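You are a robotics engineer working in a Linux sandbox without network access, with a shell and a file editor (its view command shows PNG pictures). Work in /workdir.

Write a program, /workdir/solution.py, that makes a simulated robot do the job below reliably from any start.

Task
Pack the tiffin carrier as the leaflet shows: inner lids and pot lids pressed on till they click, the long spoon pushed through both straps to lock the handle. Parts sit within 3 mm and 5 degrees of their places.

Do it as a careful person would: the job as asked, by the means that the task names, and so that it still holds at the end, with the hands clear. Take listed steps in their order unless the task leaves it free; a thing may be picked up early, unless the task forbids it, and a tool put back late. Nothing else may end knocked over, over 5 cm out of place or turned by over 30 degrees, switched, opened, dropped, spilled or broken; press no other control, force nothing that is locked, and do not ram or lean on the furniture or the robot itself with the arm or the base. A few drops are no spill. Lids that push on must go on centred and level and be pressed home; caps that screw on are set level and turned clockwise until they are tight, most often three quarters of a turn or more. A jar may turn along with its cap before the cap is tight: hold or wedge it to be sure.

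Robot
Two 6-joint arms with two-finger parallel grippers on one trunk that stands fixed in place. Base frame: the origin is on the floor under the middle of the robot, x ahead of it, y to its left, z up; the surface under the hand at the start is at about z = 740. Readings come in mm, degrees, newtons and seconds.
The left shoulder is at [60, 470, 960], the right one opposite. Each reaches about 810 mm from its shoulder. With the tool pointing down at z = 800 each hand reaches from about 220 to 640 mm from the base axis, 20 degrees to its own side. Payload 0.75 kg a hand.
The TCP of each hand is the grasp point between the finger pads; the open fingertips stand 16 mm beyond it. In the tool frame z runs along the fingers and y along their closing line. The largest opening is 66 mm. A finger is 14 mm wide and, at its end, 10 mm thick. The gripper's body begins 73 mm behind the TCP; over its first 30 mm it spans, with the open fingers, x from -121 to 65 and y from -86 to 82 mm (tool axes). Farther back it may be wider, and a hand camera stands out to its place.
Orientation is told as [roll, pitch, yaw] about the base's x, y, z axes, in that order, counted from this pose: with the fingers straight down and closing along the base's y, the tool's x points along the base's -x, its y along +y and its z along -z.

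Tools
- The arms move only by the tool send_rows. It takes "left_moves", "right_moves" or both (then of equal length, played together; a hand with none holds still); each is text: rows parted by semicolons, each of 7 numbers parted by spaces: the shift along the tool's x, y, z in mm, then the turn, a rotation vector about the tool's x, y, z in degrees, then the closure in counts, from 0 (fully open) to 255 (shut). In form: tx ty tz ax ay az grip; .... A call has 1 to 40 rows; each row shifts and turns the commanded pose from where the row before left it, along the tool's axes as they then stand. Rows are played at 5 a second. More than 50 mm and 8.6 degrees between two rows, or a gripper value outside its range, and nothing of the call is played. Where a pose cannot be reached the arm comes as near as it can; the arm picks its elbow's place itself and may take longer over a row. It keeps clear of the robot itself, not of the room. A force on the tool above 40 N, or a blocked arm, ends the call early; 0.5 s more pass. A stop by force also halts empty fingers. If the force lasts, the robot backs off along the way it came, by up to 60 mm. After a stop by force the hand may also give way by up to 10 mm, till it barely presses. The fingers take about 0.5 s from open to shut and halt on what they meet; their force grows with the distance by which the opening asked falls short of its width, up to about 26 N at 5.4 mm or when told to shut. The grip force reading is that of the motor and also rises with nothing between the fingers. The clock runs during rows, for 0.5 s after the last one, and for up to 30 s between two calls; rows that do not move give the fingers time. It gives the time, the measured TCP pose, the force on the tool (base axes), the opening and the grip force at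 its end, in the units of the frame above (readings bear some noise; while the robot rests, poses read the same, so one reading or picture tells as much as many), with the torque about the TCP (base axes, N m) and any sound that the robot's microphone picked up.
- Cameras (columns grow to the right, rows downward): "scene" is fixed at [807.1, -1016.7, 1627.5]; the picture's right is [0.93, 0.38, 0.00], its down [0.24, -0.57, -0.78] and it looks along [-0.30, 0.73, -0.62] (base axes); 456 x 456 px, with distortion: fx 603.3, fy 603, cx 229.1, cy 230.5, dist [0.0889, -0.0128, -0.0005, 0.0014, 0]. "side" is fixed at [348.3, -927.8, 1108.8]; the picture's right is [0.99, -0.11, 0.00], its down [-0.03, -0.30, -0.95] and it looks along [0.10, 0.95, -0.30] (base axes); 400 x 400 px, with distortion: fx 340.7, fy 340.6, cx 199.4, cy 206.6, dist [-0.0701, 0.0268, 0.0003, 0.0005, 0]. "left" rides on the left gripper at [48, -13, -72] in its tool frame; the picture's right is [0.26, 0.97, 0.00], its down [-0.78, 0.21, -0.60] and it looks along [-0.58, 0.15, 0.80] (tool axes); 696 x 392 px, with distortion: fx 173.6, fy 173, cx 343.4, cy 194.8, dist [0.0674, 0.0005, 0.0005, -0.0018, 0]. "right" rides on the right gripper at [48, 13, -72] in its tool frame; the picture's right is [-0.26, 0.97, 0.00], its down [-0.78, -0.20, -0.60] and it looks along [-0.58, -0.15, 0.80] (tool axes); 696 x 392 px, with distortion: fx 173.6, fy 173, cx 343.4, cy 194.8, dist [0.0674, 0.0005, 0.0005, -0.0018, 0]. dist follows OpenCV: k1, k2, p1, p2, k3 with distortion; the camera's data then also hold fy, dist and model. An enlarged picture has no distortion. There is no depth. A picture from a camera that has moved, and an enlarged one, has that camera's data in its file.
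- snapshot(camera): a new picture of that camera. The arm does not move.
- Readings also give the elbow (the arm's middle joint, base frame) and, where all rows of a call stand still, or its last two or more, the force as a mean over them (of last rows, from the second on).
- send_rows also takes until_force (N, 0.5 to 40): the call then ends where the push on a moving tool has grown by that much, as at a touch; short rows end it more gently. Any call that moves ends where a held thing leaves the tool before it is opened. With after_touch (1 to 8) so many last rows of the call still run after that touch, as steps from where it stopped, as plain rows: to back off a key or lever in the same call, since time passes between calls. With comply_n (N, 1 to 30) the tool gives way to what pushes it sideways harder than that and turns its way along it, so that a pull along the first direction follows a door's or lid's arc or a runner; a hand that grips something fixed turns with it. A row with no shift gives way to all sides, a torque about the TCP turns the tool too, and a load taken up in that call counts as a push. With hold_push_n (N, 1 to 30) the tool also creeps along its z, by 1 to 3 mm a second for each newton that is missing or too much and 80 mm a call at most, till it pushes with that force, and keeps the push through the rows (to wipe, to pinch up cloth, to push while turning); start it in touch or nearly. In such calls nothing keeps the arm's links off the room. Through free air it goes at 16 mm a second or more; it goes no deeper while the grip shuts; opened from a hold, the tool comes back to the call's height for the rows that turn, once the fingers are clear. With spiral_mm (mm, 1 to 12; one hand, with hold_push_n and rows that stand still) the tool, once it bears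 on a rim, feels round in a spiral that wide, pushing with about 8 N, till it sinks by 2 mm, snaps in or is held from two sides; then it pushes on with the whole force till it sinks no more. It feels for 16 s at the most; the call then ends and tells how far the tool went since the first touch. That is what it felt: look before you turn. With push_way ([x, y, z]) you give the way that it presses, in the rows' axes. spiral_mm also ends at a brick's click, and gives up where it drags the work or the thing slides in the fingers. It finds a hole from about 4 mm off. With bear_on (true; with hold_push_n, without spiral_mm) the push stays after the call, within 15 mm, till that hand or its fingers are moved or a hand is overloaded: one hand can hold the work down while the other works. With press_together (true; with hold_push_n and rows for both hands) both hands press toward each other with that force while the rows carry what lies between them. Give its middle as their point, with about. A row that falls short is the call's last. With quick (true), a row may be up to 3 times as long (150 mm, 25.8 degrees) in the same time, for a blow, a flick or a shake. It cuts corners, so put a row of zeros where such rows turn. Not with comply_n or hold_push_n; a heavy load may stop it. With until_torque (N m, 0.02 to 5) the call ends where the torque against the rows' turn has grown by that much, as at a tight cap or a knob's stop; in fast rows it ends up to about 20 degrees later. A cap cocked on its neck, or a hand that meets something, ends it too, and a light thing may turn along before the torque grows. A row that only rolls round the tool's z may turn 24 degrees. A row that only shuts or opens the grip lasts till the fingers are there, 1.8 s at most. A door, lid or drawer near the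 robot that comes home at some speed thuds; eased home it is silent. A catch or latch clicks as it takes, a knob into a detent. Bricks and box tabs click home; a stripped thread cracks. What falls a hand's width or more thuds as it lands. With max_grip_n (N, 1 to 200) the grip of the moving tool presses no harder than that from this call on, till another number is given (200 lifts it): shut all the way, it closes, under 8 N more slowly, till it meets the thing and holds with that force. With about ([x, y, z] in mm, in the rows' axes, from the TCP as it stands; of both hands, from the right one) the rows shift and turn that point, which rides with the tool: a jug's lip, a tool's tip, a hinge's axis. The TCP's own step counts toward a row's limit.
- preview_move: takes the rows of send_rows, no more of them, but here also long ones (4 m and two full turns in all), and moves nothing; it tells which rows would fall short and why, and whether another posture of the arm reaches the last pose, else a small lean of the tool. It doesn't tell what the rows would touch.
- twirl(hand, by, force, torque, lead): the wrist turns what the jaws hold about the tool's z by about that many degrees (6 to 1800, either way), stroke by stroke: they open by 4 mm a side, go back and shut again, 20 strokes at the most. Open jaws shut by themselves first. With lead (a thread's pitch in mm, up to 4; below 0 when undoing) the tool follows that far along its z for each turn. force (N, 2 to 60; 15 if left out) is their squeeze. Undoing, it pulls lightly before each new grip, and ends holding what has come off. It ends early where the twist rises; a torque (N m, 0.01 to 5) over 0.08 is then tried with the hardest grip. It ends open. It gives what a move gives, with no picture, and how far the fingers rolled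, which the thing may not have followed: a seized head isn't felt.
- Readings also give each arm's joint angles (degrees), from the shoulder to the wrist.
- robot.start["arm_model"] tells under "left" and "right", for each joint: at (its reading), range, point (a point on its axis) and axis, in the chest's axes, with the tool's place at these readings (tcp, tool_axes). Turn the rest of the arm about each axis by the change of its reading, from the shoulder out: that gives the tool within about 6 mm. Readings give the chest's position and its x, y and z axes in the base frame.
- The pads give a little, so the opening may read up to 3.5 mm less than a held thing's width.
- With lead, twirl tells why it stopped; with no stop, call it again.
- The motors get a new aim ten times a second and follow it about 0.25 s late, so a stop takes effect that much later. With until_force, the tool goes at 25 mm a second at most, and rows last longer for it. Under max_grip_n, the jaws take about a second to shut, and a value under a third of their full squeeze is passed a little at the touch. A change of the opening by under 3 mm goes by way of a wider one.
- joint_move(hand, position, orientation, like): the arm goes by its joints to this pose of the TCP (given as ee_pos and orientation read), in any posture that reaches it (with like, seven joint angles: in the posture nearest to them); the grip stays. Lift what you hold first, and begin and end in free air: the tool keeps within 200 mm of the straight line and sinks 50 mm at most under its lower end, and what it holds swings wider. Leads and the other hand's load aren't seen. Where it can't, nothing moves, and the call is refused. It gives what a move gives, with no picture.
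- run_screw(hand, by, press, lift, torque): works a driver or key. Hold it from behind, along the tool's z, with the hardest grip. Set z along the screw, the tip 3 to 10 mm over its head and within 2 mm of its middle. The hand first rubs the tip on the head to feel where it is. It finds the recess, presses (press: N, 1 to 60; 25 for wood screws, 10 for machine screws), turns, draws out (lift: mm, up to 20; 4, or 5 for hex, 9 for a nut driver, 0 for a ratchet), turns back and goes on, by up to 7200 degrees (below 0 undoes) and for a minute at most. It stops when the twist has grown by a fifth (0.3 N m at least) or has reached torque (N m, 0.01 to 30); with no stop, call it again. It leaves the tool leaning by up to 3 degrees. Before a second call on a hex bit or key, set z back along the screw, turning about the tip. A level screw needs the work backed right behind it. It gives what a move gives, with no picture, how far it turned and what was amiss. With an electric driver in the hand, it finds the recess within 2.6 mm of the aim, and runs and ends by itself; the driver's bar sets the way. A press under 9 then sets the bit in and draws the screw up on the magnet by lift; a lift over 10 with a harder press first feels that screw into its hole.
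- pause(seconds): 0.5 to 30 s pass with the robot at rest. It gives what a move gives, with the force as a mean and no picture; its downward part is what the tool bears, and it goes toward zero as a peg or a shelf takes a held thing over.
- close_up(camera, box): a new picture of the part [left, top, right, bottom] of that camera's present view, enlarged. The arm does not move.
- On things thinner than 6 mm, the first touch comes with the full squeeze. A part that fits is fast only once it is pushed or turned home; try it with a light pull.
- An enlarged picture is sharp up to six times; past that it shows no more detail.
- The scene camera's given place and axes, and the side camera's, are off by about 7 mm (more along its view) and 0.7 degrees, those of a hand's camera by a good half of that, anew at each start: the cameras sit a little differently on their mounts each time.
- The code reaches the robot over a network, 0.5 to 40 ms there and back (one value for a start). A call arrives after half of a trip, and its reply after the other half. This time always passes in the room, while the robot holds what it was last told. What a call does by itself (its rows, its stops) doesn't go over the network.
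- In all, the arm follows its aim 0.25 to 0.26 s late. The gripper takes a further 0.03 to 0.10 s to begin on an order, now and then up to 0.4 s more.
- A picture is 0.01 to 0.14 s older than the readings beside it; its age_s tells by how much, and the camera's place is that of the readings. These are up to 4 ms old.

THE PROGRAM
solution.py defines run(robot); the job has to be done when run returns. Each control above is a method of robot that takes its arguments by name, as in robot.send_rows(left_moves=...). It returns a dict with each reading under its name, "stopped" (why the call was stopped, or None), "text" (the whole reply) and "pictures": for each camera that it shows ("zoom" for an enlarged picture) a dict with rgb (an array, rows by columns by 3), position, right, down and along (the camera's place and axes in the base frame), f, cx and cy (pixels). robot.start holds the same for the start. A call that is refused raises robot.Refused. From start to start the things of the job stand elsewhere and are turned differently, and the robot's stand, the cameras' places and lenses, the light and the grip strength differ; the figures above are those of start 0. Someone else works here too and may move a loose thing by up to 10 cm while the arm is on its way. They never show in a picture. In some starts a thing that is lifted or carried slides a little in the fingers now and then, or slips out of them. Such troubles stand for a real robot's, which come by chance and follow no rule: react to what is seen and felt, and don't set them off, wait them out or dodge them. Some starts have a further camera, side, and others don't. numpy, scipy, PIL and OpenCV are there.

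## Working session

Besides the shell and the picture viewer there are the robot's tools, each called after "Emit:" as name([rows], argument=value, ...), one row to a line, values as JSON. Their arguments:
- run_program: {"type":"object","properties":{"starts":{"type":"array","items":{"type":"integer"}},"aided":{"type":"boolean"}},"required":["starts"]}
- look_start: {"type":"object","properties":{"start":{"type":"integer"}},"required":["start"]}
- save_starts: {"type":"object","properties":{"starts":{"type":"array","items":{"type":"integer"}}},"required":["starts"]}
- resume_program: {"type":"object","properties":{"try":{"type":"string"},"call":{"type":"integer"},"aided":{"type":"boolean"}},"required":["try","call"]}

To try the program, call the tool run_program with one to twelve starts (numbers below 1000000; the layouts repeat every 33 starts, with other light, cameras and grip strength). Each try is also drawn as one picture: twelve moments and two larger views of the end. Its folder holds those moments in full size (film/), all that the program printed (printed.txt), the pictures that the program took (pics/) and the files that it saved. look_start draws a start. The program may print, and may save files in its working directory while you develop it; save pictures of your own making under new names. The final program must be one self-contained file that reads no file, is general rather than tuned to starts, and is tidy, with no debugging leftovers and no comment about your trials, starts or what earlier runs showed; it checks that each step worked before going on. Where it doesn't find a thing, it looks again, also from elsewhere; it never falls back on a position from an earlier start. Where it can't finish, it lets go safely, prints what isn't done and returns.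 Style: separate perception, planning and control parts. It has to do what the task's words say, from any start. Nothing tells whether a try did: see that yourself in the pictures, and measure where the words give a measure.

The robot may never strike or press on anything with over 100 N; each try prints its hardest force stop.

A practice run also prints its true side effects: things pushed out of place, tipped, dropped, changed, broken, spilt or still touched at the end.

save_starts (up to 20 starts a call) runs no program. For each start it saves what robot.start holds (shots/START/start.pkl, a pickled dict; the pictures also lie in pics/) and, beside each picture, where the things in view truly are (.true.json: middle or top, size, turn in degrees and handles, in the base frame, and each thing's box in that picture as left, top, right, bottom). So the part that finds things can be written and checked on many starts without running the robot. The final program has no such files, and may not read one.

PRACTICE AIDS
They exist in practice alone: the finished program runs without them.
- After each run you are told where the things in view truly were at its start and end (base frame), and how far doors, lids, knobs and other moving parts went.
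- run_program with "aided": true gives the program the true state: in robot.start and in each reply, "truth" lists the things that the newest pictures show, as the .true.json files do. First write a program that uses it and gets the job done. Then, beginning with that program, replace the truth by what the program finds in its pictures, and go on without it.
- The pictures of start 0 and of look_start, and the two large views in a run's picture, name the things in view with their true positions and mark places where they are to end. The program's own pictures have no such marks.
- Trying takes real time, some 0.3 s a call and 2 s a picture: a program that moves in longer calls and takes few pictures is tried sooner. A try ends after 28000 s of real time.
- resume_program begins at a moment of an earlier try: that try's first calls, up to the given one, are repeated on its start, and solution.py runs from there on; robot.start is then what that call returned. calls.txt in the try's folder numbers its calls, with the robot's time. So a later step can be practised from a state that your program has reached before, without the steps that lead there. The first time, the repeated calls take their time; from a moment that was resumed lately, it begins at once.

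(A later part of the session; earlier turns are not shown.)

```bash
cd /workdir; cat src/d_finding.py
```

```text
# ======================================================================================
# Perception: finding the board and the things on it
# ======================================================================================

class Chart:
    """Views laid onto a level plane and merged, on a grid of x (rows) and y (columns)."""
    CELL = 2.0

    def __init__(self, views, low=(170, -640), high=(810, 640)):
        self.views, self.low = views, np.array(low, float)
        self.size = ((np.array(high) - low) / self.CELL).astype(int)
        self.grid = self.low + self.CELL * np.stack(np.indices(self.size), -1)

    def merge(self, z, measure):
        """The mean over the views of a measure of their colours, and how well each cell is seen."""
        total, weights = 0, 0
        plane = np.dstack([self.grid, np.full(self.size, z)]).astype(np.float32)
        for view in self.views:
            camera = view.camera()
            points = cv2.transform(plane, inv(camera)[:3])
            pixels = view.pixels(points).astype(np.float32)
            free = cv2.erode(cv2.remap(view.free(), pixels, None, cv2.INTER_NEAREST) * (points[..., 2] > 15), np.ones((5, 5)))
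            weight = free * (np.float32(camera[2, 3] - z) / np.sqrt(np.einsum("ijk,ijk->ij", points, points)))**3
            total, weights = total + weight * measure(view.colours(pixels)), weights + weight
        return total / (weights + 0.05), weights

    def edges(self, z):
        """Edges as complex numbers whose angle is twice that of their normal."""
        def doubled(lab):
            gx, gy = (cv2.Scharr(lab, cv2.CV_32F, *d) / 16 for d in ((0, 1), (1, 0)))
            square = ((gx + 1j * gy)**2).sum(2)
            return square / (np.abs(square) + 40)
        merged = self.merge(z, doubled)[0]
        return sum(k * cv2.GaussianBlur(part, (0, 0), 0.7) for k, part in ((1, merged.real), (1j, merged.imag)))

    def correlator(self, field):
        """A function that sums the field over weighted offsets, from every cell."""
        padded = [fft.next_fast_len(n + 110) for n in self.size]
        spectrum = fft.fft2(field.astype(np.complex64), padded)

        def correlate(offsets, weights):
            kernel = np.zeros(padded, np.complex64)
            np.add.at(kernel, tuple((offsets / self.CELL).round().astype(int).T), weights)
            return fft.ifft2(spectrum * fft.fft2(kernel).conj()).real[:self.size[0], :self.size[1]]
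        return correlate


def guess_board(views):
    """The pose of the board's top, roughly: the oblong that is blue inside and not around."""
    chart = Chart(views)
    blue, _ = chart.merge(BOARD_TOP, lambda lab: np.tanh(-(lab[..., 2] + 4) / 4))
    correlate, offsets = chart.correlator(blue), box(np.arange(-450, 451, 4), np.arange(-195, 196, 4), [0])[:, :2]
    beyond = (np.abs(offsets) - BOARD_HALF).max(1)
    best = []
    for yaw in rad(np.arange(-110, -69, 2.5)):
        score = correlate(offsets @ turn("z", -yaw)[:2, :2], np.select([beyond < -40, beyond < 0], [0.3, 1], -1))
        best.append((score.max(), yaw, chart.grid.reshape(-1, 2)[score.argmax()]))
    _, yaw, middle = max(best, key=lambda found: found[0])
    return shift(*middle, BOARD_TOP) @ turn("z", yaw)


def single(shape, start, spread, parent=None):
    return Target([(shape, np.eye(4))], start, spread, shape.height * UP / 2, parent)


def calibrate(views):
    """Fits the arms' models to the fingers and the board; returns the board."""
    models = list({view.model.side: view.model for view in views}.values())
    fit(views, [Fingers()], unknowns=models, widths=(25, 12, 5, 2.5), search=False)
    board = single(SHAPES["board"], guess_board(views), [30, 30, 0, 0, 0, 2])
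    fit(views, [board, Fingers()], unknowns=[board, *models], widths=(35, 20, 10, 5, 2.5, 1.5), search=False)
    return board


def best_views(views, target, count):
    """The views that show most of a target, most finely."""
    def worth(view):
        points = target.edges(view, [])[:, :3]
        steepness = -unit(points) @ view.camera()[2, :3]
        return (view.f / norm(points, axis=1) * steepness**2).sum()
    return sorted(views, key=worth)[::-1][:count]


def beyond_board(board, place):
    """How far a place lies beyond the board's nearest edge, and the way outwards."""
    local = apply(inv(board), [place[0], place[1], BOARD_TOP])[:2]
    beyond = np.abs(local) - BOARD_HALF
    k = beyond.argmax()
    return beyond[k], board[:3, k] * np.sign(local[k])


def resting_poses(shape, board, place, yaw, level):
    """How a thing whose outline at that level is at a place may lie: on the board, its edge or the table."""
    beyond, out = beyond_board(board, place)
    flat = shift(*place, BOARD_TOP) @ turn("z", yaw)
    foot = shape.cloud[shape.cloud[:, 2] <= 4]
    reach = (foot @ flat[:3, :3].T @ out).max()
    poses = [flat] * int(beyond < 8) + [shift(z=TABLE_TOP - BOARD_TOP) @ flat] * int(beyond > reach - 8)
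    if -6 < beyond < reach + 8:
        tilt = np.arctan2(BOARD_TOP - TABLE_TOP, reach + max(beyond - 0.3 * level, 0))
        tilted = at(twist(np.r_[0, 0, 0, tilt * np.cross([0, 0, 1], out)]) @ flat, flat[:3, 3])
        poses.append(shift(*-level * np.sin(tilt) * out) @ shift(z=reach * np.sin(tilt) + TABLE_TOP - BOARD_TOP) @ tilted)
    return poses


def surface(views, target, points, others=()):
    """The median colour (Lab) of some points of a target, and how grainy it is there."""
    samples = []
    for view in views:
        seen = apply(target.in_camera(view), points)
        bodies = [body for other in others for body in other.bodies(view)]
        pixels = view.pixels(seen[view.shows(seen, bodies)])[None]
        if pixels.shape[1] > len(points) / 2:
            beside = [view.colours(pixels + step)[0, :, 0] for step in ([2, 0], [-2, 0], [0, 2], [0, -2])]
            colours = view.colours(pixels)[0]
            samples.append(np.median(np.c_[colours, np.abs(colours[:, 0] - np.mean(beside, 0))], axis=0))
    return np.median(samples, axis=0) if samples else np.zeros(4)


@dataclass
class Sought:
    """How many of a kind there are, the level of their outline, and where their colour is taken."""
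    count: int
    level: float
    spots: list
    fits: callable = lambda *colours: True


SOUGHT = {
    "tier": Sought(4, 53, [rings((8, 38), (16, 38), (24, 38))]),
    "carrier lid": Sought(1, 5, [rings((7, LID_HEIGHT)), rings((38, 10))], lambda knob, dome: knob[0] < 0.7 * dome[0]),
    "inner lid": Sought(2, 1, [rings((4, 17)), rings((25, 2), (40, 2))],
                        lambda knob, disc: knob[0] > 0.7 * disc[0] > 35 and norm(disc[1:3]) < 25),
    "frame": Sought(1, 2, []),
    "pot lid": Sought(2, 5, [rings((14, 6))], lambda disc: disc[1] < -12),
    "pot": Sought(2, 24, [rings((5, 17), (10, 17))], lambda filling: filling[2] > 8 and filling[1] > -12),
    "rest": Sought(1, 4, [box(span(-40, 40), [-12, 12], [4])], lambda wood: wood[1] > 3),
    "spoon": Sought(1, 0, [rings((6, -3)) + [SPOON_BOWL, 0, 0]], lambda bowl: bowl[0] > 40),
    "handle": Sought(1, 2, [box(span(-25, 25), [0], [HANDLE_GRIP]), box([-55, 55], span(-12, 12), [3])],
                     lambda grip, plate: grip[0] < min(50, 0.8 * plate[0])),
}
SPOON_LIFTS = SPOON_ON_REST[2, 3], SPOON_DEPTH - 2


@dataclass
class Sighting:
    pose: np.ndarray
    agreement: float
    colours: list


class Finder:
    """Looks for things in a set of views."""

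    def __init__(self, views, board, low=(200, -600), high=(790, 600)):
        self.views, self.board, self.chart = views, board, Chart(views, low, high)
        self.on_edges = lru_cache(maxsize=None)(lambda z: self.chart.correlator(self.chart.edges(z)))

    def outline_peaks(self, shape, level, z, taken, count):
        """The places and yaws at which a shape's outline best lies on the chart's edges."""
        rows = silhouette(shape.edges, shift(z=-1e4))
        rows = rows[np.abs(rows[:, 2] + 1e4 - level) < 7]
        points, normals = rows[:, :2], unit(rows[:, 4:2:-1] * [1, -1])
        round_one = np.ptp(norm(points, axis=1)) < 3
        yaws = [0.0] if round_one else np.arange(0, 2 * np.pi / shape.turns, 5 / shape.radius)
        scores = np.array([self.on_edges(z)(points @ R.T, (normals @ R.T @ [1, 1j])**2 / len(points))
                           for R in turn("z", yaws)[:, :2, :2]])
        score, peaks = scores.max(0), []
        for thing in taken:
            score[norm(self.chart.grid - thing.place[:2], axis=2) < 0.8 * thing.shape.cloud[:, 1].max()] = 0
        for _ in range(count):
            cell = np.unravel_index(score.argmax(), score.shape)
            peaks.append((score[cell], self.chart.grid[cell], yaws[scores[(slice(None), *cell)].argmax()]))
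            score[norm(self.chart.grid - self.chart.grid[cell], axis=2) < 20] = 0
        return peaks

    def examine(self, kind, start, leeway, others):
        """Fits a thing near a pose; its sighting finds no agreement unless it has the right colours."""
        target, sought = single(SHAPES[kind], start, leeway), SOUGHT[kind]
        views = best_views(self.views, target, 6)
        fit(views, [target], others)
        colours = [surface(views, target, spot, others) for spot in sought.spots]
        return Sighting(target.pose(), target.agreement * (target.seen > 40 and sought.fits(*colours)), colours)

    def find(self, kind, count, known):
        """Sightings of up to so many things of a kind beside the known ones, the surest first."""
        shape, level = SHAPES[kind], SOUGHT[kind].level
        taken = [thing for thing in known if (kind, thing.kind) != ("spoon", "rest")]
        others = [single(thing.shape, thing.pose, np.zeros(6)) for thing in known]
        peaks, tried, sightings = [], [], []
        for lift in SPOON_LIFTS if kind == "spoon" else (0, -7):
            peaks += [(*peak, max(lift, 0)) for peak in self.outline_peaks(shape, level, BOARD_TOP + level + lift, taken, count + 6)]
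        for score, place, yaw, lift in sorted(peaks, key=lambda peak: -peak[0]):
            if any(norm(place - other) < 10 for other in tried) or beyond_board(self.board, place)[0] > 70:
                continue
            if score < 0.12 or sum(s.agreement > 0.8 for s in sightings) >= count:
                break
            tried.append(place)
            spins = np.arange(6) * np.pi / 6 if kind == "frame" else [0]
            lean = 1 if beyond_board(self.board, place)[0] < -8 else 4
            leeway = shape.leeway(3, lean, lean, 10 if kind == "frame" else 3)
            sightings.append(max((self.examine(kind, shift(z=lift) @ T @ turn("z", spin), leeway, others) for spin in spins
                                  for T in resting_poses(shape, self.board, place, yaw, level)), key=lambda s: s.agreement))
        found = []
        for sighting in sorted(sightings, key=lambda s: -s.agreement):
            if sighting.agreement > 0.55 and all(norm((sighting.pose - s.pose)[:2, 3]) > 1.5 * shape.radius for s in found):
                found.append(sighting)
        return found[:count]


FILLINGS = {
    "tier": [("rasam tier", lambda c: c[1] - 0.3 * c[2]), ("dal tier", lambda c: c[2]),
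             ("rice tier", lambda c: c[3]), ("empty tier", lambda c: 0)],
    "pot": [("cashew pot", lambda c: c[0] - 1.5 * c[1] + 3 * c[3]), ("spice pot", lambda c: 0)],
}


def named(kind, sightings, known):
    """Things of the sightings; tiers and pots are told apart by what they hold: red, yellow, grainy or pale."""
    left, things = list(sightings), []
    for name, likeness in FILLINGS.get(kind, ()):
        if all(thing.name != name for thing in known):
            things.append(Thing(name, kind, left.pop(np.argmax([likeness(s.colours[0]) for s in left])).pose))
    return things + [Thing(kind, kind, sighting.pose) for sighting in left]


def follow(views, parts, start, spread, others, pivot):
    """The target of some parts, fitted near a start; if they don't show there, a second try looks farther."""
    def attempt(begin, scale):
        target = Target(parts, begin, scale * np.array(spread, float), pivot)
        fit(views, [target], others)
        return target

    near = attempt(start, 1)
    if near.found or near.seen < 20:
        return near
    far = attempt(attempt(start, 2.5).pose(), 1)
    better = far.agreement > 0.7 and far.seen * far.agreement > 1.25 * near.seen * near.agreement
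    return far if far.found and better else near


class Table:
    """What is known of the board and the things. The carrier is the frame with all that is packed."""

    def __init__(self, board):
        self.board, self.things = board, []

    @property
    def frame(self):
        return called(self.things, "frame")

    def blockers(self, *apart):
        return [single(thing.shape, thing.pose, np.zeros(6)) for thing in self.things if thing not in apart]

    def take_stock(self, views, step):
        """Finds the carrier and all that is loose anew; the thing of the step at hand may be either.

        Returns the kinds of which some were not found.
        """
        finder, missing = Finder(views, self.board), []
        fast = any(thing.closed for thing in self.things if thing.name == step.closes)
        self.things = [thing for thing in self.things if thing.packed and (fast or thing.name != step.name)]
        if self.things:
            loose = self.find_on_carrier(finder, step)
            if not self.see_carrier(views, *loose).found:
                self.things = [thing for thing in self.things if thing not in loose]
                missing += [] if self.search_carrier(finder) else ["frame"]
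                self.find_on_carrier(finder, step)
        for kind, sought in SOUGHT.items():
            count = sought.count - sum(thing.kind == kind for thing in self.things)
            sightings = finder.find(kind, count, self.things) if count else []
            if len(sightings) < count:
                missing.append(kind)
            if len(sightings) == count or kind not in FILLINGS:
                self.things += named(kind, sightings, self.things)
        if "frame" not in missing and not self.frame.packed:
            flip = self.frame.pose[:3, 0] @ (SHOULDER["right"] - self.frame.place) < 0
            self.frame.pose, self.frame.packed = upright(self.frame.pose) @ turn("z", np.pi * flip), True
        return missing

    def find_on_carrier(self, finder, step):
        """Looks for a step's thing on or about its seat; returns it in a list if it is there."""
        if called(self.things, step.name):
            return []
        seat = self.frame.pose @ step.seat
        starts = [seat, *(shift(z=4) @ seat @ twist([0, 0, 0, *rad(5) * way]) for way in ring(1, 0, 4))]
        if step.kind == "handle":
            starts = [seat, shift(z=STRAP_TOP - step.seat[2, 3]) @ seat]
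        best = max((finder.examine(step.kind, start, SHAPES[step.kind].leeway(4, 3, 3, 3), self.blockers()) for start in starts),
                   key=lambda sighting: sighting.agreement)
        found = [Thing(step.name, step.kind, best.pose, packed=True)] if best.agreement > 0.6 else []
        self.things += found
        return found

    def refine(self, views):
        """Fits the arms' models again, together with all the things."""
        models = list({view.model.side: view.model for view in views}.values())
        targets = [single(thing.shape, thing.pose, [2, 2, 0.5, 0.5, 0.5, 1]) for thing in self.things]
        board = single(SHAPES["board"], self.board, [3, 3, 0, 0, 0, 0.5])
        fit(views, [*targets, board, Fingers()], unknowns=[*targets, board, *models], widths=(2.5, 1.5), search=False)
        self.board = board.pose()
        for thing, target in zip(self.things, targets):
            thing.pose = target.pose()

    def move_carrier(self, T):
        change = T @ inv(self.frame.pose)
        for thing in self.things:
            if thing.packed:
                thing.pose = change @ thing.pose

    def carrier_parts(self, *apart):
        return [(thing.shape, inv(self.frame.pose) @ thing.pose) for thing in self.things if thing.packed and thing not in apart]

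    def carrier_top(self):
        return UP * max(thing.place[2] - self.frame.place[2] + thing.shape.height * (thing is not self.frame)
                        for thing in self.things if thing.packed)

    def around_carrier(self, *apart):
        return self.blockers(*(thing for thing in self.things if thing.packed and thing not in apart))

    def see_carrier(self, views, *apart):
        """Brings the carrier's pose up to date, as this hand sees it, without the help of the things `apart`."""
        top = self.carrier_top()
        start = at(upright(self.frame.pose), [*apply(self.frame.pose, top)[:2], BOARD_TOP])
        target = follow(views, self.carrier_parts(*apart), start, [3, 3, 2, 0.3, 0.3, 1], self.around_carrier(*apart), top)
        if target.found:
            self.move_carrier(target.pose())
        return target

    def search_carrier(self, finder):
        """Looks for the carrier all over the board, by its topmost rim."""
        parts = self.carrier_parts()
        shape, part = max((p for p in parts if p[0] in (SHAPES["frame"], SHAPES["tier"])), key=lambda p: p[1][2, 3])
        level = SOUGHT["tier" if shape is SHAPES["tier"] else "frame"].level
        for _, place, _ in finder.outline_peaks(shape, level, BOARD_TOP + part[2, 3] + level, [], 4):
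            targets = [Target(parts, shift(*place, BOARD_TOP) @ turn("z", yaw_of(self.frame.pose) + swing), [3, 3, 1, 0.3, 0.3, 6])
                       for swing in rad([0, 15, -15, 30, -30])]
            views = best_views(finder.views, targets[0], 5)
            for target in targets:
                fit(views, [target])
            best = max(targets, key=lambda target: target.agreement)
            if best.found:
                self.move_carrier(best.pose())
                return True
        return False

    def see(self, views, thing, spread, pivot=None):
        """Brings a thing's pose up to date, given how far off it may be; returns its target."""
        pivot = thing.shape.height * UP / 2 if pivot is None else pivot
        target = follow(views, [(thing.shape, np.eye(4))], thing.pose, spread, self.blockers(thing), pivot)
        if target.found:
            thing.pose = target.pose()
        return target

    def locate(self, watch):
        """The true pose of a far camera that has the whole table in view."""
        parts = [(SHAPES["board"], self.board), *((thing.shape, thing.pose) for thing in self.things)]
        fit([watch], [Target(parts, np.eye(4), np.zeros(6))], unknowns=[watch.model])
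        return watch.camera()

    def fit_parts(self, views, apart, along=(), search=True):
        """Fits the frame and the stray of each packed thing from it, `along` with other targets and cameras' models."""
        frame = Target([(self.frame.shape, np.eye(4))], self.frame.pose, [1.5, 1.5, 1, 0.2, 0.2, 1.5], self.carrier_top())
        parts = {thing: single(thing.shape, inv(frame.start) @ thing.pose, thing.shape.leeway(1, 0, thing.kind == "handle", 1), frame)
                 for thing in self.things if thing.packed and thing not in (self.frame, apart)}
        unknowns = [frame, *parts.values(), *along]
        targets = [unknown for unknown in unknowns if isinstance(unknown, Target)]
        fit(views, targets, self.blockers(self.frame, *parts, *[apart] * bool(along)), unknowns, (2.5, 1.5), search)
        for thing, target in {self.frame: frame, **parts}.items():
            thing.pose = target.pose()

    def lines_up(self, watch, apart):
        """Fits a far camera to the carrier, and the carrier's parts to its picture; tells whether the carrier showed."""
        carrier = Target(self.carrier_parts(apart), self.frame.pose, np.zeros(6))
        fit([watch], [carrier], self.around_carrier(apart), [watch.model], (3, 1.5))
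        if carrier.seen > 150 and carrier.agreement > 0.5:
            self.fit_parts([watch], apart)
            return True
        return False

    def see_all_round(self, views, watches, thing, spread, pivot=None):
        """Fits the carrier and a thing at hand to a hand's views and the watches together; returns the thing's target."""
        watches = [watch for watch in watches if self.lines_up(watch, thing)]
        before = self.frame.pose
        self.see_carrier(views, thing)
        for watch in watches:
            watch.move(self.frame.pose @ inv(before))
        subject = self.see([*views, *watches], thing, spread, pivot)
        if subject.found:
            self.fit_parts([*views, *watches], thing, [subject, *(watch.model for watch in watches)], search=False)
            thing.pose = subject.pose()
        return subject

    def gone(self, view, near, reach):
        """The loose things near a place that are well in a view but do not show."""
        gone = []
        for thing in self.things:
            if not thing.packed and norm((thing.place - near)[:2]) < reach + thing.shape.radius:
                target = single(thing.shape, thing.pose, [2.5, 2.5, 1.5, 1, 1, 1])
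                fit([view], [target], self.blockers(thing))
                if target.seen > 0.6 * len(silhouette(thing.shape.edges, target.in_camera(view))) and target.agreement < 0.35:
                    gone.append(thing)
        return gone
```

```bash
cd /workdir; cat src/e_planning.py; cat dev/logger.py
```

```text
# ======================================================================================
# Planning
# ======================================================================================

JOINT_LOW = rad([-120, -95, 36, -120, 18, -163])
JOINT_HIGH = rad([120, 67, 165, 120, 118, 163])
AMPLE, ROUTE_ROOM = 14.0, 24.0
CRUISE, LOAD_CRUISE = BOARD_TOP + 58, BOARD_TOP + 6
UNREACHABLE, ROOMY_PICK, GOOD_PLAN, FINE_PLAN = -99.0, 8.0, 15.0, 23.0
BETWEEN_ARMS = np.array([350.0, 0.0, BOARD_TOP])


def joint_margin(side, poses):
    """How far inside their limits the joints stay, in degrees."""
    q = inverse(side, poses)
    return deg(np.minimum(q - JOINT_LOW, JOINT_HIGH - q)).min(-1)


def nearest_to_hulls(poses, cloud, hulls, limit):
    """For each pose of the hulls, the distance to the cloud, up to a limit."""
    nearest = np.full(len(poses), limit)
    corners = np.concatenate([hull.corners for hull in hulls])
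    low, high = corners.min(0) - limit, corners.max(0) + limit
    middles = poses[:, :3, :3] @ ((low + high) / 2) + poses[:, :3, 3]
    reach = norm(high - low) / 2
    cloud = cloud[((cloud > middles.min(0) - reach) & (cloud < middles.max(0) + reach)).all(1)]
    local = (cloud.astype(np.float32) - poses[:, None, :3, 3].astype(np.float32)) @ poses[:, :3, :3].astype(np.float32)
    which, index = np.nonzero(((local > low) & (local < high)).all(2))
    if len(which):
        np.minimum.at(nearest, which, np.min([hull.distance(local[which, index]) for hull in hulls], axis=0))
    return nearest


def least(poses, hulls, way=(0, 0, 1)):
    """For each pose of the hulls, their least coordinate along a way."""
    corners = np.concatenate([hull.corners for hull in hulls])
    return (np.array(way) @ poses[:, :3, :3] @ corners.T).min(1) + poses[:, :3, 3] @ way


def surroundings(board):
    """Points that fence off the leaflet behind the board, the basin beside it and the robot's stand."""
    length, depth = BOARD_HALF
    behind = box(span(-length - 40, length + 40, 14), [depth + 28], span(-10, 270, 14))
    behind[:, 1] += 0.4 * (behind[:, 2] + 10)
    beside = box(span(-length - 160, -length - 25, 14), span(-depth, depth + 100, 14), [75])
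    return np.r_[apply(board, np.r_[behind, beside]), box([110, 150], span(-600, 600, 20), [833])]


class Room:
    """Answers how much room a hand, and what it holds, has among the things."""

    def __init__(self, things, board, touched=None):
        self.cloud = np.concatenate([thing.cloud() for thing in things if thing is not touched] + [surroundings(board)])
        self.all = self.cloud if touched is None else np.concatenate([self.cloud, touched.cloud()])
        self.board, self.plan_view = board, cKDTree(self.cloud[:, :2])
        self.tall = self.cloud[self.cloud[:, 2] > BOARD_TOP + 80][::3]
        self.wall = max(board[1, 3] + BOARD_HALF[0] + 215, SHOULDER["left"][1] + 95)

    def for_hand(self, side, poses, opening, limit=AMPLE, slack=0.0):
        """Clearance at each pose; the fingers may touch the thing that is to be touched."""
        room = np.full(len(poses), UNREACHABLE)
        ok = joint_margin(side, poses) > -slack
        if ok.any():
            T, fingers, body = poses[ok], [jaws_hull(round(opening))], body_hulls(side)
            on_board = (np.abs(apply(inv(self.board), T[:, :3, 3])[:, :2]) < BOARD_HALF - 12).all(1)
            room[ok] = np.min([nearest_to_hulls(T, self.cloud, fingers, limit), nearest_to_hulls(T, self.all, body, limit),
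                               least(T, body) - BOARD_TOP, 8 * (least(T, fingers) - np.where(on_board, BOARD_TOP, TABLE_TOP)),
                               least(T, body, (0, -1, 0)) + self.wall, self.for_forearm(side, T)], axis=0)
        return room

    def for_forearm(self, side, poses):
        wrist, elbow = wrist_of(poses)[:, None], elbow_of(side, inverse(side, poses))[:, None]
        f = np.clip(((self.tall - wrist) * (elbow - wrist)).sum(2) / FOREARM**2, 0, 1)
        nearest = norm(self.tall - wrist - f[..., None] * (elbow - wrist), axis=2).min(1)
        return np.minimum(nearest, self.wall - np.maximum(wrist, elbow)[:, 0, 1]) - 45

    def for_thing(self, shape, poses, limit=AMPLE):
        return nearest_to_hulls(poses, self.cloud, shape.hulls, limit)

    def peril(self, shape, places):
        """How bad a thing's fall from some places would be: from high up, onto others or off the board."""
        gaps = self.plan_view.query(places[:, :2])[0] - shape.radius
        inside = (BOARD_HALF - np.abs(apply(inv(self.board), places)[:, :2])).min(1) - shape.radius / 2
        return np.minimum((places[:, 2] - BOARD_TOP) / 40, 3)**2 + 4 * np.clip(1 - np.minimum(gaps, inside) / 15, 0, 1)


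def merit(side, room, poses):
    """Rates ways (last axis) by their least clearance and by how easy they are on the arm."""
    q = inverse(side, poses)
    strain = np.maximum(0, 62 - deg(q[..., 2])).max(-1) / 8 + np.maximum(0, 35 - deg(q[..., 4])).max(-1) / 8
    tightest = room.min(-1)
    return np.where(tightest > -1, 6 * np.log(np.maximum(tightest, -1) + 1.3) - strain - 0.4 * q[..., -1, 5]**2, UNREACHABLE)


BACK_OFF, LIFT = 80.0, 38.0
FROM_ABOVE = np.outer([LIFT, 20, 0], UP)
# How far beside its seat and how high over it a thing begins its way in.
ENTRIES = {"tier": (130, 20), "carrier lid": (130, 18), "inner lid": (130, 38), "pot": (115, 64), "pot lid": (115, 44),
           "handle": (65, 42)}


def entry_ways(step, frame):
    """The ways of a thing to its seat, as shifts from the seat in the base frame.

    The spoon comes along the straps' line, the handle from any side, and all else across that line, and then down.
    """
    along, across = upright(frame)[:3, :2].T
    if step.kind == "spoon":
        return [np.outer([175, 130, 80, 40, 0], along)]
    aside, rise = ENTRIES[step.kind]
    rise = max(rise, 50 - step.seat[2, 3]) * UP
    sides = [across, -across] + [along, -along] * (step.kind == "handle")
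    return [np.r_[np.outer([1, 0.8, 0.63, 0.48, 0.35, 0.23, 0.11, 0], aside * side) + rise, np.outer([0.6, 0.3, 0], rise)]
            for side in sides]


def shifted(poses, way):
    """Each pose moved by each shift of a way, or of a way of its own."""
    out = np.repeat(poses[:, None], np.shape(way)[-2], axis=1)
    out[..., :3, 3] += way
    return out


@dataclass
class Options:
    """A hand's poses for each turn of a thing, with their ratings and the ways that lead to them."""
    poses: np.ndarray
    ratings: np.ndarray
    ways: np.ndarray


def pick_options(room, side, lying_at, shape, grasp):
    """Options to take a thing from the table: in along the fingers, and out upwards."""
    grasped = lying_at @ shape.symmetries() @ grasp.pose
    ways = -np.array([BACK_OFF, 45, 20, 0])[:, None] * grasped[:, None, :3, 2]
    poses = np.concatenate([shifted(grasped, FROM_ABOVE[:2]), shifted(grasped, ways)], axis=1)
    clearance = room.for_hand(side, poses.reshape(-1, 4, 4), grasp.open_to).reshape(poses.shape[:2])
    return Options(grasped, merit(side, clearance, poses), ways)


def place_options(room, side, seat, thing, hold, opening, ways):
    """Options to bring a thing to a seat, by a way that starts near it; the hold is the tool's pose in the thing's axes."""
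    seated, starts = seat @ thing.shape.symmetries() @ hold, shifted(seat[None], [way[0] for way in ways])[0]
    distances = norm(starts[:, :3, 3] - thing.place, axis=1)
    drawbacks = (AMPLE - room.for_thing(thing.shape, starts)) / 2 + (distances - distances.min()) / 60
    ratings = []
    for way, drawback in zip(ways, drawbacks):
        poses = shifted(seated, way)
        clearance = room.for_hand(side, poses.reshape(-1, 4, 4), opening).reshape(poses.shape[:2])
        ratings.append(merit(side, clearance, poses) - drawback)
    return Options(seated, np.max(ratings, axis=0), np.array(ways)[np.argmax(ratings, axis=0)])


@dataclass
class Plan:
    """Takes a thing to a seat with one hand; `pick` and `place` are the tool's poses."""
    rating: float = UNREACHABLE
    side: str = None
    grasp: Grasp = None
    pick: np.ndarray = None
    pick_way: np.ndarray = None
    place: np.ndarray = None
    place_way: np.ndarray = None


@dataclass
class Transfer:
    """Takes a thing to a spot on the board, or without one to its seat."""
    thing: Thing
    plan: Plan
    spot: np.ndarray = None


def best_plan(picks, places):
    """The best match of pick options, keyed by (side, grasp), with the options that `places` gives for these."""
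    best = Plan()
    for (side, grasp), pick in picks.items():
        if pick.ratings.max() > UNREACHABLE / 2:
            place = places(side, grasp)
            swing = np.abs(inverse(side, pick.poses)[:, None, 5] - inverse(side, place.poses)[None, :, 5])
            weaker, stronger = (f(pick.ratings[:, None], place.ratings) for f in (np.minimum, np.maximum))
            total = np.where(weaker > UNREACHABLE / 2, 1.2 * weaker + 0.8 * stronger - grasp.cost - 0.5 * swing, UNREACHABLE)
            i, j = np.unravel_index(total.argmax(), total.shape)
            if total[i, j] > best.rating:
                best = Plan(total[i, j], side, grasp, pick.poses[i], pick.ways[i], place.poses[j], place.ways[j])
    return best


class Planner:
    """Plans the transfers of one thing among the others as they lie; a (side, grasp) that was `tried` is rated lower."""

    def __init__(self, things, board, thing, tried=()):
        self.others, self.board, self.thing = [other for other in things if other is not thing], board, thing
        self.room, self.tried = Room(things, board, thing), tried
        self.holds = list(itertools.product(SHOULDER, thing.shape.grasps))

    def picks(self, lying_at):
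        thing = replace(self.thing, pose=lying_at)
        room = Room(self.others + [thing], self.board, thing)
        return {(side, grasp): pick_options(room, side, lying_at, thing.shape, grasp) for side, grasp in self.holds}

    def picks_in_carrier(self, ways):
        return {(side, grasp): place_options(self.room, side, self.thing.pose, self.thing, grasp.pose,
                                             grasp.free_at + 3, ways) for side, grasp in self.holds}

    def places(self, seat, ways):
        @lru_cache(maxsize=None)
        def options(side, grasp):
            found = place_options(self.room, side, seat, self.thing, grasp.pose, grasp.free_at, ways)
            return replace(found, ratings=found.ratings - 2 * self.tried.count((side, grasp)))
        return options

    def free_spots(self, near, count, apart=55):
        """Poses on the board with room around them, spread out and close to a place."""
        half = BOARD_HALF - self.thing.shape.radius - 10
        spots = apply(self.board, box(span(-half[0], half[0], 10), span(-half[1], half[1], 10), [0]))
        clutter = cKDTree(np.concatenate([other.cloud()[:, :2] for other in self.others]))
        gaps = clutter.query(spots[:, :2])[0] - self.thing.shape.radius
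        for other in self.others:
            gaps[norm((spots - other.place)[:, :2], axis=1) < other.shape.cloud[:, 1].max()] = 0
        worth, chosen = np.where(gaps > 12, 3 * np.minimum(gaps, 25) - norm(spots - near, axis=1), -np.inf), []
        while len(chosen) < count and np.isfinite(worth.max()):
            chosen.append(spots[worth.argmax()])
            worth[norm(spots - chosen[-1], axis=1) < apart] = -np.inf
        lift = max(0, -self.thing.shape.cloud[:, 2].min())
        return [shift(*spot + lift * UP) @ turn("z", yaw_of(self.thing.pose)) for spot in chosen]

    def relay(self, later, onward):
        """The best stop on the board, rated by the worse of the two transfers.

        `later` is the planner for the second transfer, and `onward` gives its place options.
        """
        picks, best = self.picks(self.thing.pose), Transfer(self.thing, Plan())
        for spot in self.free_spots(BETWEEN_ARMS, 12, 28) + self.free_spots(called(self.others, "frame").place, 8):
            first = best_plan(picks, self.places(spot, [FROM_ABOVE]))
            if first.rating > best.plan.rating:
                first.rating = min(first.rating, best_plan(later.picks(spot), onward).rating)
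                best = max(best, Transfer(self.thing, first, spot), key=lambda transfer: transfer.plan.rating)
            if best.plan.rating > FINE_PLAN:
                break
        return best

    def safe_spots(self, side, grasp, hand, near):
        """Transfers of the held thing to the spoon's rest and to free spots near a place, the best first."""
        rests = [other.pose @ T @ SPOON_ON_REST for other in self.others for T in other.shape.symmetries()
                 if (self.thing.kind, other.kind) == ("spoon", "rest")]
        here = {(side, grasp): Options(hand[None], np.zeros(1), [None])}
        for spots in (rests, self.free_spots(near, 4), self.free_spots(self.thing.place, 16)):
            transfers = [Transfer(self.thing, best_plan(here, self.places(spot, [FROM_ABOVE])), spot) for spot in spots]
            yield from sorted((t for t in transfers if t.plan.side), key=lambda t: -t.plan.rating)[:3]


def seat_of(step, things):
    """A step's seat. A lid goes where its vessel is; all else halves the stray of the tier that it goes into."""
    frame, seat = called(things, "frame").pose, step.seat.copy()
    packed = {thing.name: thing for thing in things if thing.packed}
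    if step.closes in packed and not packed[step.closes].closed:
        seat[:2, 3] = apply(inv(frame), packed[step.closes].place)[:2]
    elif step.into in packed:
        seat[:2, 3] += 0.5 * apply(inv(frame), packed[step.into].place)[:2]
    return frame @ seat


def thing_for(step, things):
    """Of like things, the one nearest to the frame goes first."""
    fitting = [thing for thing in things if not thing.packed and thing.name in (step.name, step.kind)]
    return min(fitting, key=lambda thing: norm(thing.place - called(things, "frame").place), default=None)


def to_seat(planner, step, things):
    return planner.places(seat_of(step, things), entry_ways(step, called(things, "frame").pose))


def clearing(things, board, steps):
    """The transfer to a free spot of a thing that the growing stack would put out of reach, if there is one."""
    foreseen = [replace(thing) for thing in things]
    for step in steps:
        thing = thing_for(step, foreseen)
        if thing is None:
            continue
        if step is not steps[0] and norm((thing.place - called(things, "frame").place)[:2]) < 260:
            later = Planner(foreseen, board, thing)
            if max(pick.ratings.max() for pick in later.picks(thing.pose).values()) < ROOMY_PICK:
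                transfer = Planner(things, board, things[foreseen.index(thing)]).relay(later, to_seat(later, step, foreseen))
                if transfer.plan.rating > GOOD_PLAN:
                    return transfer
        thing.pose, thing.packed = seat_of(step, foreseen), True
    return None


def transfer_for(step, thing, things, board, tried):
    """The next transfer of a step's thing: to its seat, or to a spot from which it gets there more safely."""
    planner = Planner(things, board, thing, tried)
    onward = to_seat(planner, step, things)
    if thing.packed:
        return Transfer(thing, best_plan(planner.picks_in_carrier(entry_ways(step, called(things, "frame").pose)), onward))
    direct = Transfer(thing, best_plan(planner.picks(thing.pose), onward))
    if direct.plan.rating < GOOD_PLAN:
        relay = planner.relay(planner, onward)
        if relay.plan.rating > direct.plan.rating + 4:
            return relay
    return direct


class Router:
    """Finds a clear way between two tool poses by growing two trees of moves towards each other.

    An empty hand moves by its joints. A `load` (a shape and its pose in the tool's axes) is kept
    level: the hand only shifts and turns about the vertical, and keeps it low over free board where it can.
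    """

    def __init__(self, room, side, A, B, opening, load=None):
        self.room, self.side, self.opening, self.load = room, side, opening, load
        self.random, self.slack = np.random.default_rng(0), 2 - min(joint_margin(side, A), 0)
        if load is None:
            self.scale = np.array([500, 500, 400, 200, 200, 100.0])
            self.ends = inverse(side, np.array([A, B])) * self.scale
            self.low, self.high = JOINT_LOW * self.scale, JOINT_HIGH * self.scale
        else:
            x, y, z, w = Rotation.from_matrix(B[:3, :3] @ A[:3, :3].T).as_quat()
            change = inverse(side, B) - inverse(side, A)
            expected = change[0] - change[5] - 0.5 * change[3]
            swing = expected + wrap(2 * np.arctan2(z, w) - expected)
            self.attitudes = A, turn("z", -swing) @ B
            self.ends = np.array([[*A[:3, 3], 0, 0], [*B[:3, 3], 120 * swing, 30]])
            self.low = self.ends.min(0) - [150, 150, 0, 120, 0]
            self.low[2] = A[2, 3] - least((A @ load[1])[None], load[0].hulls)[0] + LOAD_CRUISE + ROUTE_ROOM
            self.high = self.ends.max(0) + [100, 150, 150, 120, 0]
        self.end_rooms = self.clearance(self.poses(self.ends))

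    def poses(self, states):
        if self.load is None:
            return forward(self.side, states / self.scale)
        T = turn("z", states[:, 3] / 120) @ blend(*self.attitudes, states[:, 4] / 30)
        T[:, :3, 3] = states[:, :3]
        return T

    def clearance(self, poses):
        room = self.room.for_hand(self.side, poses, self.opening, ROUTE_ROOM, self.slack)
        if self.load is None:
            return np.minimum(room, poses[:, 2, 3] - CRUISE)
        shape, carried = self.load[0], poses @ self.load[1]
        return np.min([room, self.room.for_thing(shape, carried, ROUTE_ROOM), least(carried, shape.hulls) - LOAD_CRUISE], axis=0)

    def stretch(self, a, b):
        """The states from a towards b, as far as they are clear, and whether they reach b."""
        states = np.linspace(a, b, int(norm(b - a) / 16) + 2)
        away = norm(states[:, None] - self.ends, axis=2)
        needed = np.minimum(ROUTE_ROOM, (self.end_rooms + 0.12 * away).min(1)) - 2
        for i in range(1, len(states), 10):
            blocked = self.clearance(self.poses(states[i:i + 10])) < needed[i:i + 10]
            if blocked.any():
                return states[:i + blocked.argmax()], False
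        return states, True

    def search(self):
        trees = [[[end]] for end in self.ends]
        for attempt in range(400):
            near = self.ends[0] + self.random.random() * (self.ends[1] - self.ends[0])
            aim = near + self.random.normal(size=len(near)) * min(60 + 4 * attempt, 250)
            aim = self.ends[1] if attempt == 0 else np.clip(aim, self.low, self.high)
            branches = {}
            for k in (attempt % 2, 1 - attempt % 2):
                branch = min(trees[k], key=lambda path: norm(path[-1] - aim))
                states, arrived = self.stretch(branch[-1], aim)
                aim = states[-1] if arrived else states[max(len(states) - 2, 0)]
                branches[k] = branch + [aim]
                trees[k].append(branches[k])
            if arrived:
                return branches[0] + branches[1][::-1][1:]
        return None

    @staticmethod
    def sampled(path):
        return np.concatenate([path[:1], *(np.linspace(a, b, int(norm(b - a) / 10) + 2)[1:] for a, b in zip(path[:-1], path[1:]))])

    def cost(self, path):
        states = self.sampled(path)
        weights = np.ones(len(states))
        if self.load is not None:
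            weights += self.room.peril(self.load[0], (self.poses(states) @ self.load[1])[:, :3, 3])
        return norm(np.diff(states, axis=0), axis=1) @ (weights[1:] + weights[:-1]) / 2 + 6 * len(path)

    def detour(self, a, b):
        """A random way from a to b: straight, or for a load often with a corner, which is often a low one."""
        if self.load is None or self.random.random() < 0.25:
            return [a, b]
        corner = a + self.random.uniform(0, 1) * (b - a) + self.random.normal(size=5) * self.random.uniform(0, 70) * [1, 1, 0.5, 0.3, 0]
        corner[2] = self.low[2] if self.random.random() < 0.5 else max(corner[2], self.low[2])
        return [a, corner, b]

    def improve(self, path):
        """Replaces random stretches of a path by cheaper ones."""
        cost = self.cost(path)
        for _ in range(40 if self.load is None else 500):
            along = np.r_[0, np.cumsum(norm(np.diff(path, axis=0), axis=1) + 1e-6)]
            cut = np.sort(np.clip(self.random.uniform(-0.2, 1.2, 2), 0, 1)) * along[-1]
            way = self.detour(*(np.array([np.interp(s, along, c) for c in np.transpose(path)]) for s in cut))
            other = [p for p, s in zip(path, along) if s < cut[0]] + way + [p for p, s in zip(path, along) if s > cut[1]]
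            other_cost = self.cost(other)
            if other_cost < cost - 1 and all(self.stretch(a, b)[1] for a, b in zip(way[:-1], way[1:])):
                path, cost = other, other_cost
        return path

    def route(self):
        """The tool's poses along the way, with its corners rounded, or None if there is none."""
        path = self.search() if self.end_rooms.min() > UNREACHABLE else None
        if path is None:
            return None
        states = self.sampled(self.improve(path))
        for _ in range(2):
            states[1:-1] = (states[:-2] + 2 * states[1:-1] + states[2:]) / 4
        return self.poses(states[1:])


# ---------------- development log ----------------
import pickle,time,traceback
np.set_printoptions(linewidth=220,suppress=True,precision=1)
LOG=open('log.txt','w'); EV=[]; G={'truth':{},'n':0,'pics':0}
def say(*a):
    print('[%d %.0f]'%(G['n'],G['job'].link.readings['t']),*a,file=LOG,flush=True)
def f1(v): return '('+' '.join('%.1f'%x for x in np.ravel(v))+')'
def tru(thing,near=None):
    c=[t for t in G.get('now') or [] if NAME.get(t['name'],t['name']) in (thing.name,thing.kind)]
    if not c: return None
    ref=thing.place if near is None else near
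    t=min(c,key=lambda t:norm(np.array(t['centre'])-ref)); p=np.array(t['centre'],float)
    if thing.kind=='frame': p[2]=750
    elif thing.kind!='spoon': p[2]-=thing.shape.height/2
    return p,t
def mid(thing,T=None):
    T=thing.pose if T is None else T
    if thing.kind=='frame': return T[:3,3]
    return T[:3,3] if thing.kind=='spoon' else apply(T,[0,0,thing.shape.height/2])-[0,0,thing.shape.height/2]
def wrapm(cls,name,before=None,after=None):
    old=getattr(cls,name)
    def new(self,*a,**k):
        if before: before(self,*a,**k)
        r=old(self,*a,**k)
        if after:
            try: after(self,r,*a,**k)
            except Exception: say('logger',traceback.format_exc()[-300:])
        return r
    setattr(cls,name,new)
class Spy:
    def __init__(s,robot): s.robot=robot; s.start=robot.start; s.Refused=robot.Refused
    def send_rows(s,**k): return s.robot.send_rows(**k)
    def close_up(s,camera,box):
        r=s.robot.close_up(camera=camera,box=box); G['n']+=1; G['pics']+=1; p=r['pictures']['zoom']; p['index']=G['pics']
        G['now']=(G.get('now') or [])*G.get('fresh',0)+(r.get('truth') or []); G['fresh']=1
        EV.append(('pic',G['n'],dict({k:v for k,v in p.items() if k!='rgb'},cam=camera,truth=r.get('truth'))))
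        return r
def _play(self,r,side,rows):
    G['n']+=1; G['fresh']=0
    if r or self.readings.get('heard'): say('   !!',r,self.readings.get('heard'))
wrapm(Link,'play',after=_play)
def _vinit(self,r,picture,*a,**k): self.index=picture['index']
wrapm(View,'read',after=_vinit)
NM={id(v):k for k,v in SHAPES.items()}
def vrec(v): return dict(index=v.index,camera=v.camera()) if isinstance(v,Watch) else dict(index=v.index,opening=v.opening,error=v.model.error.copy(),told=v.model.told_mount)
def state(t): return [(x.name,x.kind,x.pose.copy(),x.packed,x.closed) for x in t.things]
def tag(t): return '%s%d/%d'%('' if t.found else 'FAIL',t.seen,100*t.agreement)
_follow=follow
def follow(views,parts,start,spread,others,pivot):
    t=_follow(views,parts,start,spread,others,pivot); T=t.pose() if t.found else None
    EV.append(('follow',G['n'],dict(views=[vrec(v) for v in views],parts=[(NM[id(s)],p) for s,p in parts],start=start,spread=spread,pivot=pivot,out=T,others=[([(NM[id(s)],p) for s,p in o.parts],o.pose()) for o in others],step=G['job'].steps[0].name)))
    G.setdefault('fits',[]).append(tag(t)); return t
_all=Table.see_all_round
def see_all_round(t,views,watches,thing,spread,pivot=None):
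    e=dict(views=[vrec(v) for v in views+watches],before=state(t),board=t.board,thing=t.things.index(thing),spread=spread,pivot=pivot,step=G['job'].steps[0].name)
    r=_all(t,views,watches,thing,spread,pivot); e['after']=state(t); EV.append(('round',G['n'],e)); G['fits'].append('='+tag(r)); G['seen']=thing.pose.copy(); return r
Table.see_all_round=see_all_round
wrapm(Table,'lines_up',after=lambda t,r,w,*a: G.setdefault('fits',[]).append('W%s%.0f'%('' if r else 'FAIL',norm(apply(twist(w.model.error),apply(inv(w.camera()),t.frame.place))-apply(inv(w.camera()),t.frame.place)))))
wrapm(Table,'take_stock',before=lambda t,views,step: EV.append(('stock',G['n'],dict(views=[vrec(v) for v in views],before=state(t),board=t.board,step=step.name))))
def _route(r,out):
    if out is None: EV.append(('noway',G['n'],dict(things=state(G['job'].table),board=r.room.board,side=r.side,ends=r.poses(r.ends),opening=r.opening,load=r.load and (NM[id(r.load[0])],r.load[1]),held=G['job'].hold and G['job'].table.things.index(G['job'].hold.thing)))); say('   no way',f1(r.end_rooms))
    elif r.load: say('     route',len(out),'high',int((np.array([(T@r.load[1])[2,3] for T in out])>820).sum()))
wrapm(Router,'route',after=_route)
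def fits(): return ' '.join(G.pop('fits',[])[-7:])
def _survey(j,r):
    say('survey missing',r,'board',f1(j.table.board[:2,3]),*[h[0]+f1(deg(a.model.error[:6]))+f1(a.model.error[9:12]) for h,a in j.arms.items()])
    say('   ',' '.join('%s%s%s'%(t.name,f1(t.place),'^%d'%deg(lean_of(t.pose)) if lean_of(t.pose)>.04 else '') for t in j.table.things))
wrapm(Job,'survey',after=_survey)
def _pick0(j,thing,plan): say('== pick',thing.name,plan.side,'rating %.0f'%plan.rating,'tilt %.0f'%deg(lean_of(plan.pick@DOWN)),'heading %.0f>%.0f'%(deg(yaw_of(plan.pick@DOWN)),deg(yaw_of(plan.place@DOWN))),'again'*thing.packed); G['was']=thing.pose.copy()
def _hinit(h,r,arm,thing,grasp):
    s=replace(thing.shape,samples=360).symmetries()@grasp.pose; e=min((untwist(inv(T)@inv(h.inside)) for T in s),key=lambda e:norm(e[3:]))
    say('   grasp: seen-survey',f1(thing.place-G['was'][:3,3]),'tool err',f1(e[:3]),'width',arm.width,fits()); G['in0']=h.inside
wrapm(Job,'approach',before=_pick0); wrapm(Hold,'__init__',after=_hinit)
def inhand(h):
    d=untwist(inv(G['in0'])@h.inside); G['in0']=h.inside; t=tru(h.thing,h.pose[:3,3])
    return 'hand'+f1(d[:3])+f1(deg(d[3:]))+' lean %.1f'%deg(lean_of(h.pose))+('/%s'%t[1].get('tilt') if t else '')
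wrapm(Job,'lift',after=lambda j,r: say('   lifted',*((inhand(j.hold),'w',j.hold.arm.width) if r else ('SET BACK',)),fits()))
def _align(j,r,place,all_round=False):
    step=j.step; h=j.hold; fr=j.table.frame; rel=mid(h.thing,h.pose)-j.seat[:3,3]; ref=j.vessel if j.vessel and not j.vessel.closed else fr; a,b=tru(h.thing,h.pose[:3,3]),tru(ref); s=''
    if a and b:
        true=a[0]-np.r_[b[0][:2],750+step.seat[2,3]]-(0 if ref is not fr else upright(fr.pose)[:3,:3]@(inv(fr.pose)@j.seat)[:3,3]*[1,1,0]); s='ERR'+f1(rel-true)
    say('   align'+'*'*all_round,f1(rel),s,inhand(h),'fr',f1(fr.place),'%.1f %.1f'%(deg(lean_of(fr.pose)),deg(yaw_of(fr.pose))),fits())
wrapm(Job,'align',after=_align)
def _bear(a,r,goal,force=0): say('     bear %.0f'%force,f1(a.pose[:3,3]-goal[:3,3]),'F',f1(a.link.readings[a.side+'_force']))
wrapm(Arm,'bear',after=_bear)
def _glide(a,r,goal,way,d): say('     glide',f1(a.pose[:3,3]-goal[:3,3]-way*d[-1]))
wrapm(Arm,'glide',after=_glide)
def _send0(a,commands): G['cmd']=(a,commands[-1],commands[0])
def _send(a,r,commands):
    d=separation(forward(a.side,a.command),forward(a.side,a.joints))[0]
    if d>G.get('lagmax',18): G['lagmax']=d; say('     lag %.0f'%d,f1(deg(a.joints)),f1(deg(a.command-a.joints)))
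wrapm(Arm,'send',before=_send0,after=_send)
def _inspect(j,r,t,arm):
    a,b=tru(t),tru(j.table.frame); fr=j.table.frame.pose; s=''; step=j.step; off=inv(fr@step.seat)@G['seen'] 
    if a and b: s='TRUE'+f1(upright(fr)[:3,:3].T@(a[0]-b[0])-step.seat[:3,3])+' tilt %s frame %s %s'%(a[1].get('tilt'),f1(b[0][:2]),b[1]['yaw'])
    say('   inspect',r,'stack',' '.join('%.0f,%.0f'%tuple(upright(fr)[:2,:2].T@(tru(x)[0]-b[0])[:2]) for x in j.table.things if x.packed and x.kind=='tier' and b and tru(x)),'|',f1(off[:3,3]),'%.1f'%deg(lean_of(off)),s,fits())
wrapm(Job,'sits',after=_inspect)
wrapm(Job,'put_down',before=lambda j,spot,plan: say('   put down at',f1(spot[:3,3])))
def _minit(m,r,text):
    say('   MISHAP',text,fits(),*(('q',f1(deg(G['cmd'][0].joints)),'first',f1(deg(G['cmd'][2])),'last',f1(deg(G['cmd'][1])),'F',f1(G['job'].link.readings[G['cmd'][0].side+'_force'])) if 'stopped' in text else ())); G['mis']=G.get('mis',0)+1
    if G['mis']>5: raise RuntimeError('too many mishaps')
Mishap.__init__=lambda self,text:(Exception.__init__(self,text),_minit(self,None,text))[0]
wrapm(Job,'__init__',after=lambda j,r,robot: G.update(job=j))
_run=run
def run(robot):
    try: _run(Spy(robot))
    except RuntimeError: pass
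    except Exception: print(traceback.format_exc()[-700:])
    finally: pickle.dump(EV,open('events.pkl','wb')); say('end cpu %.0f'%time.process_time())
```

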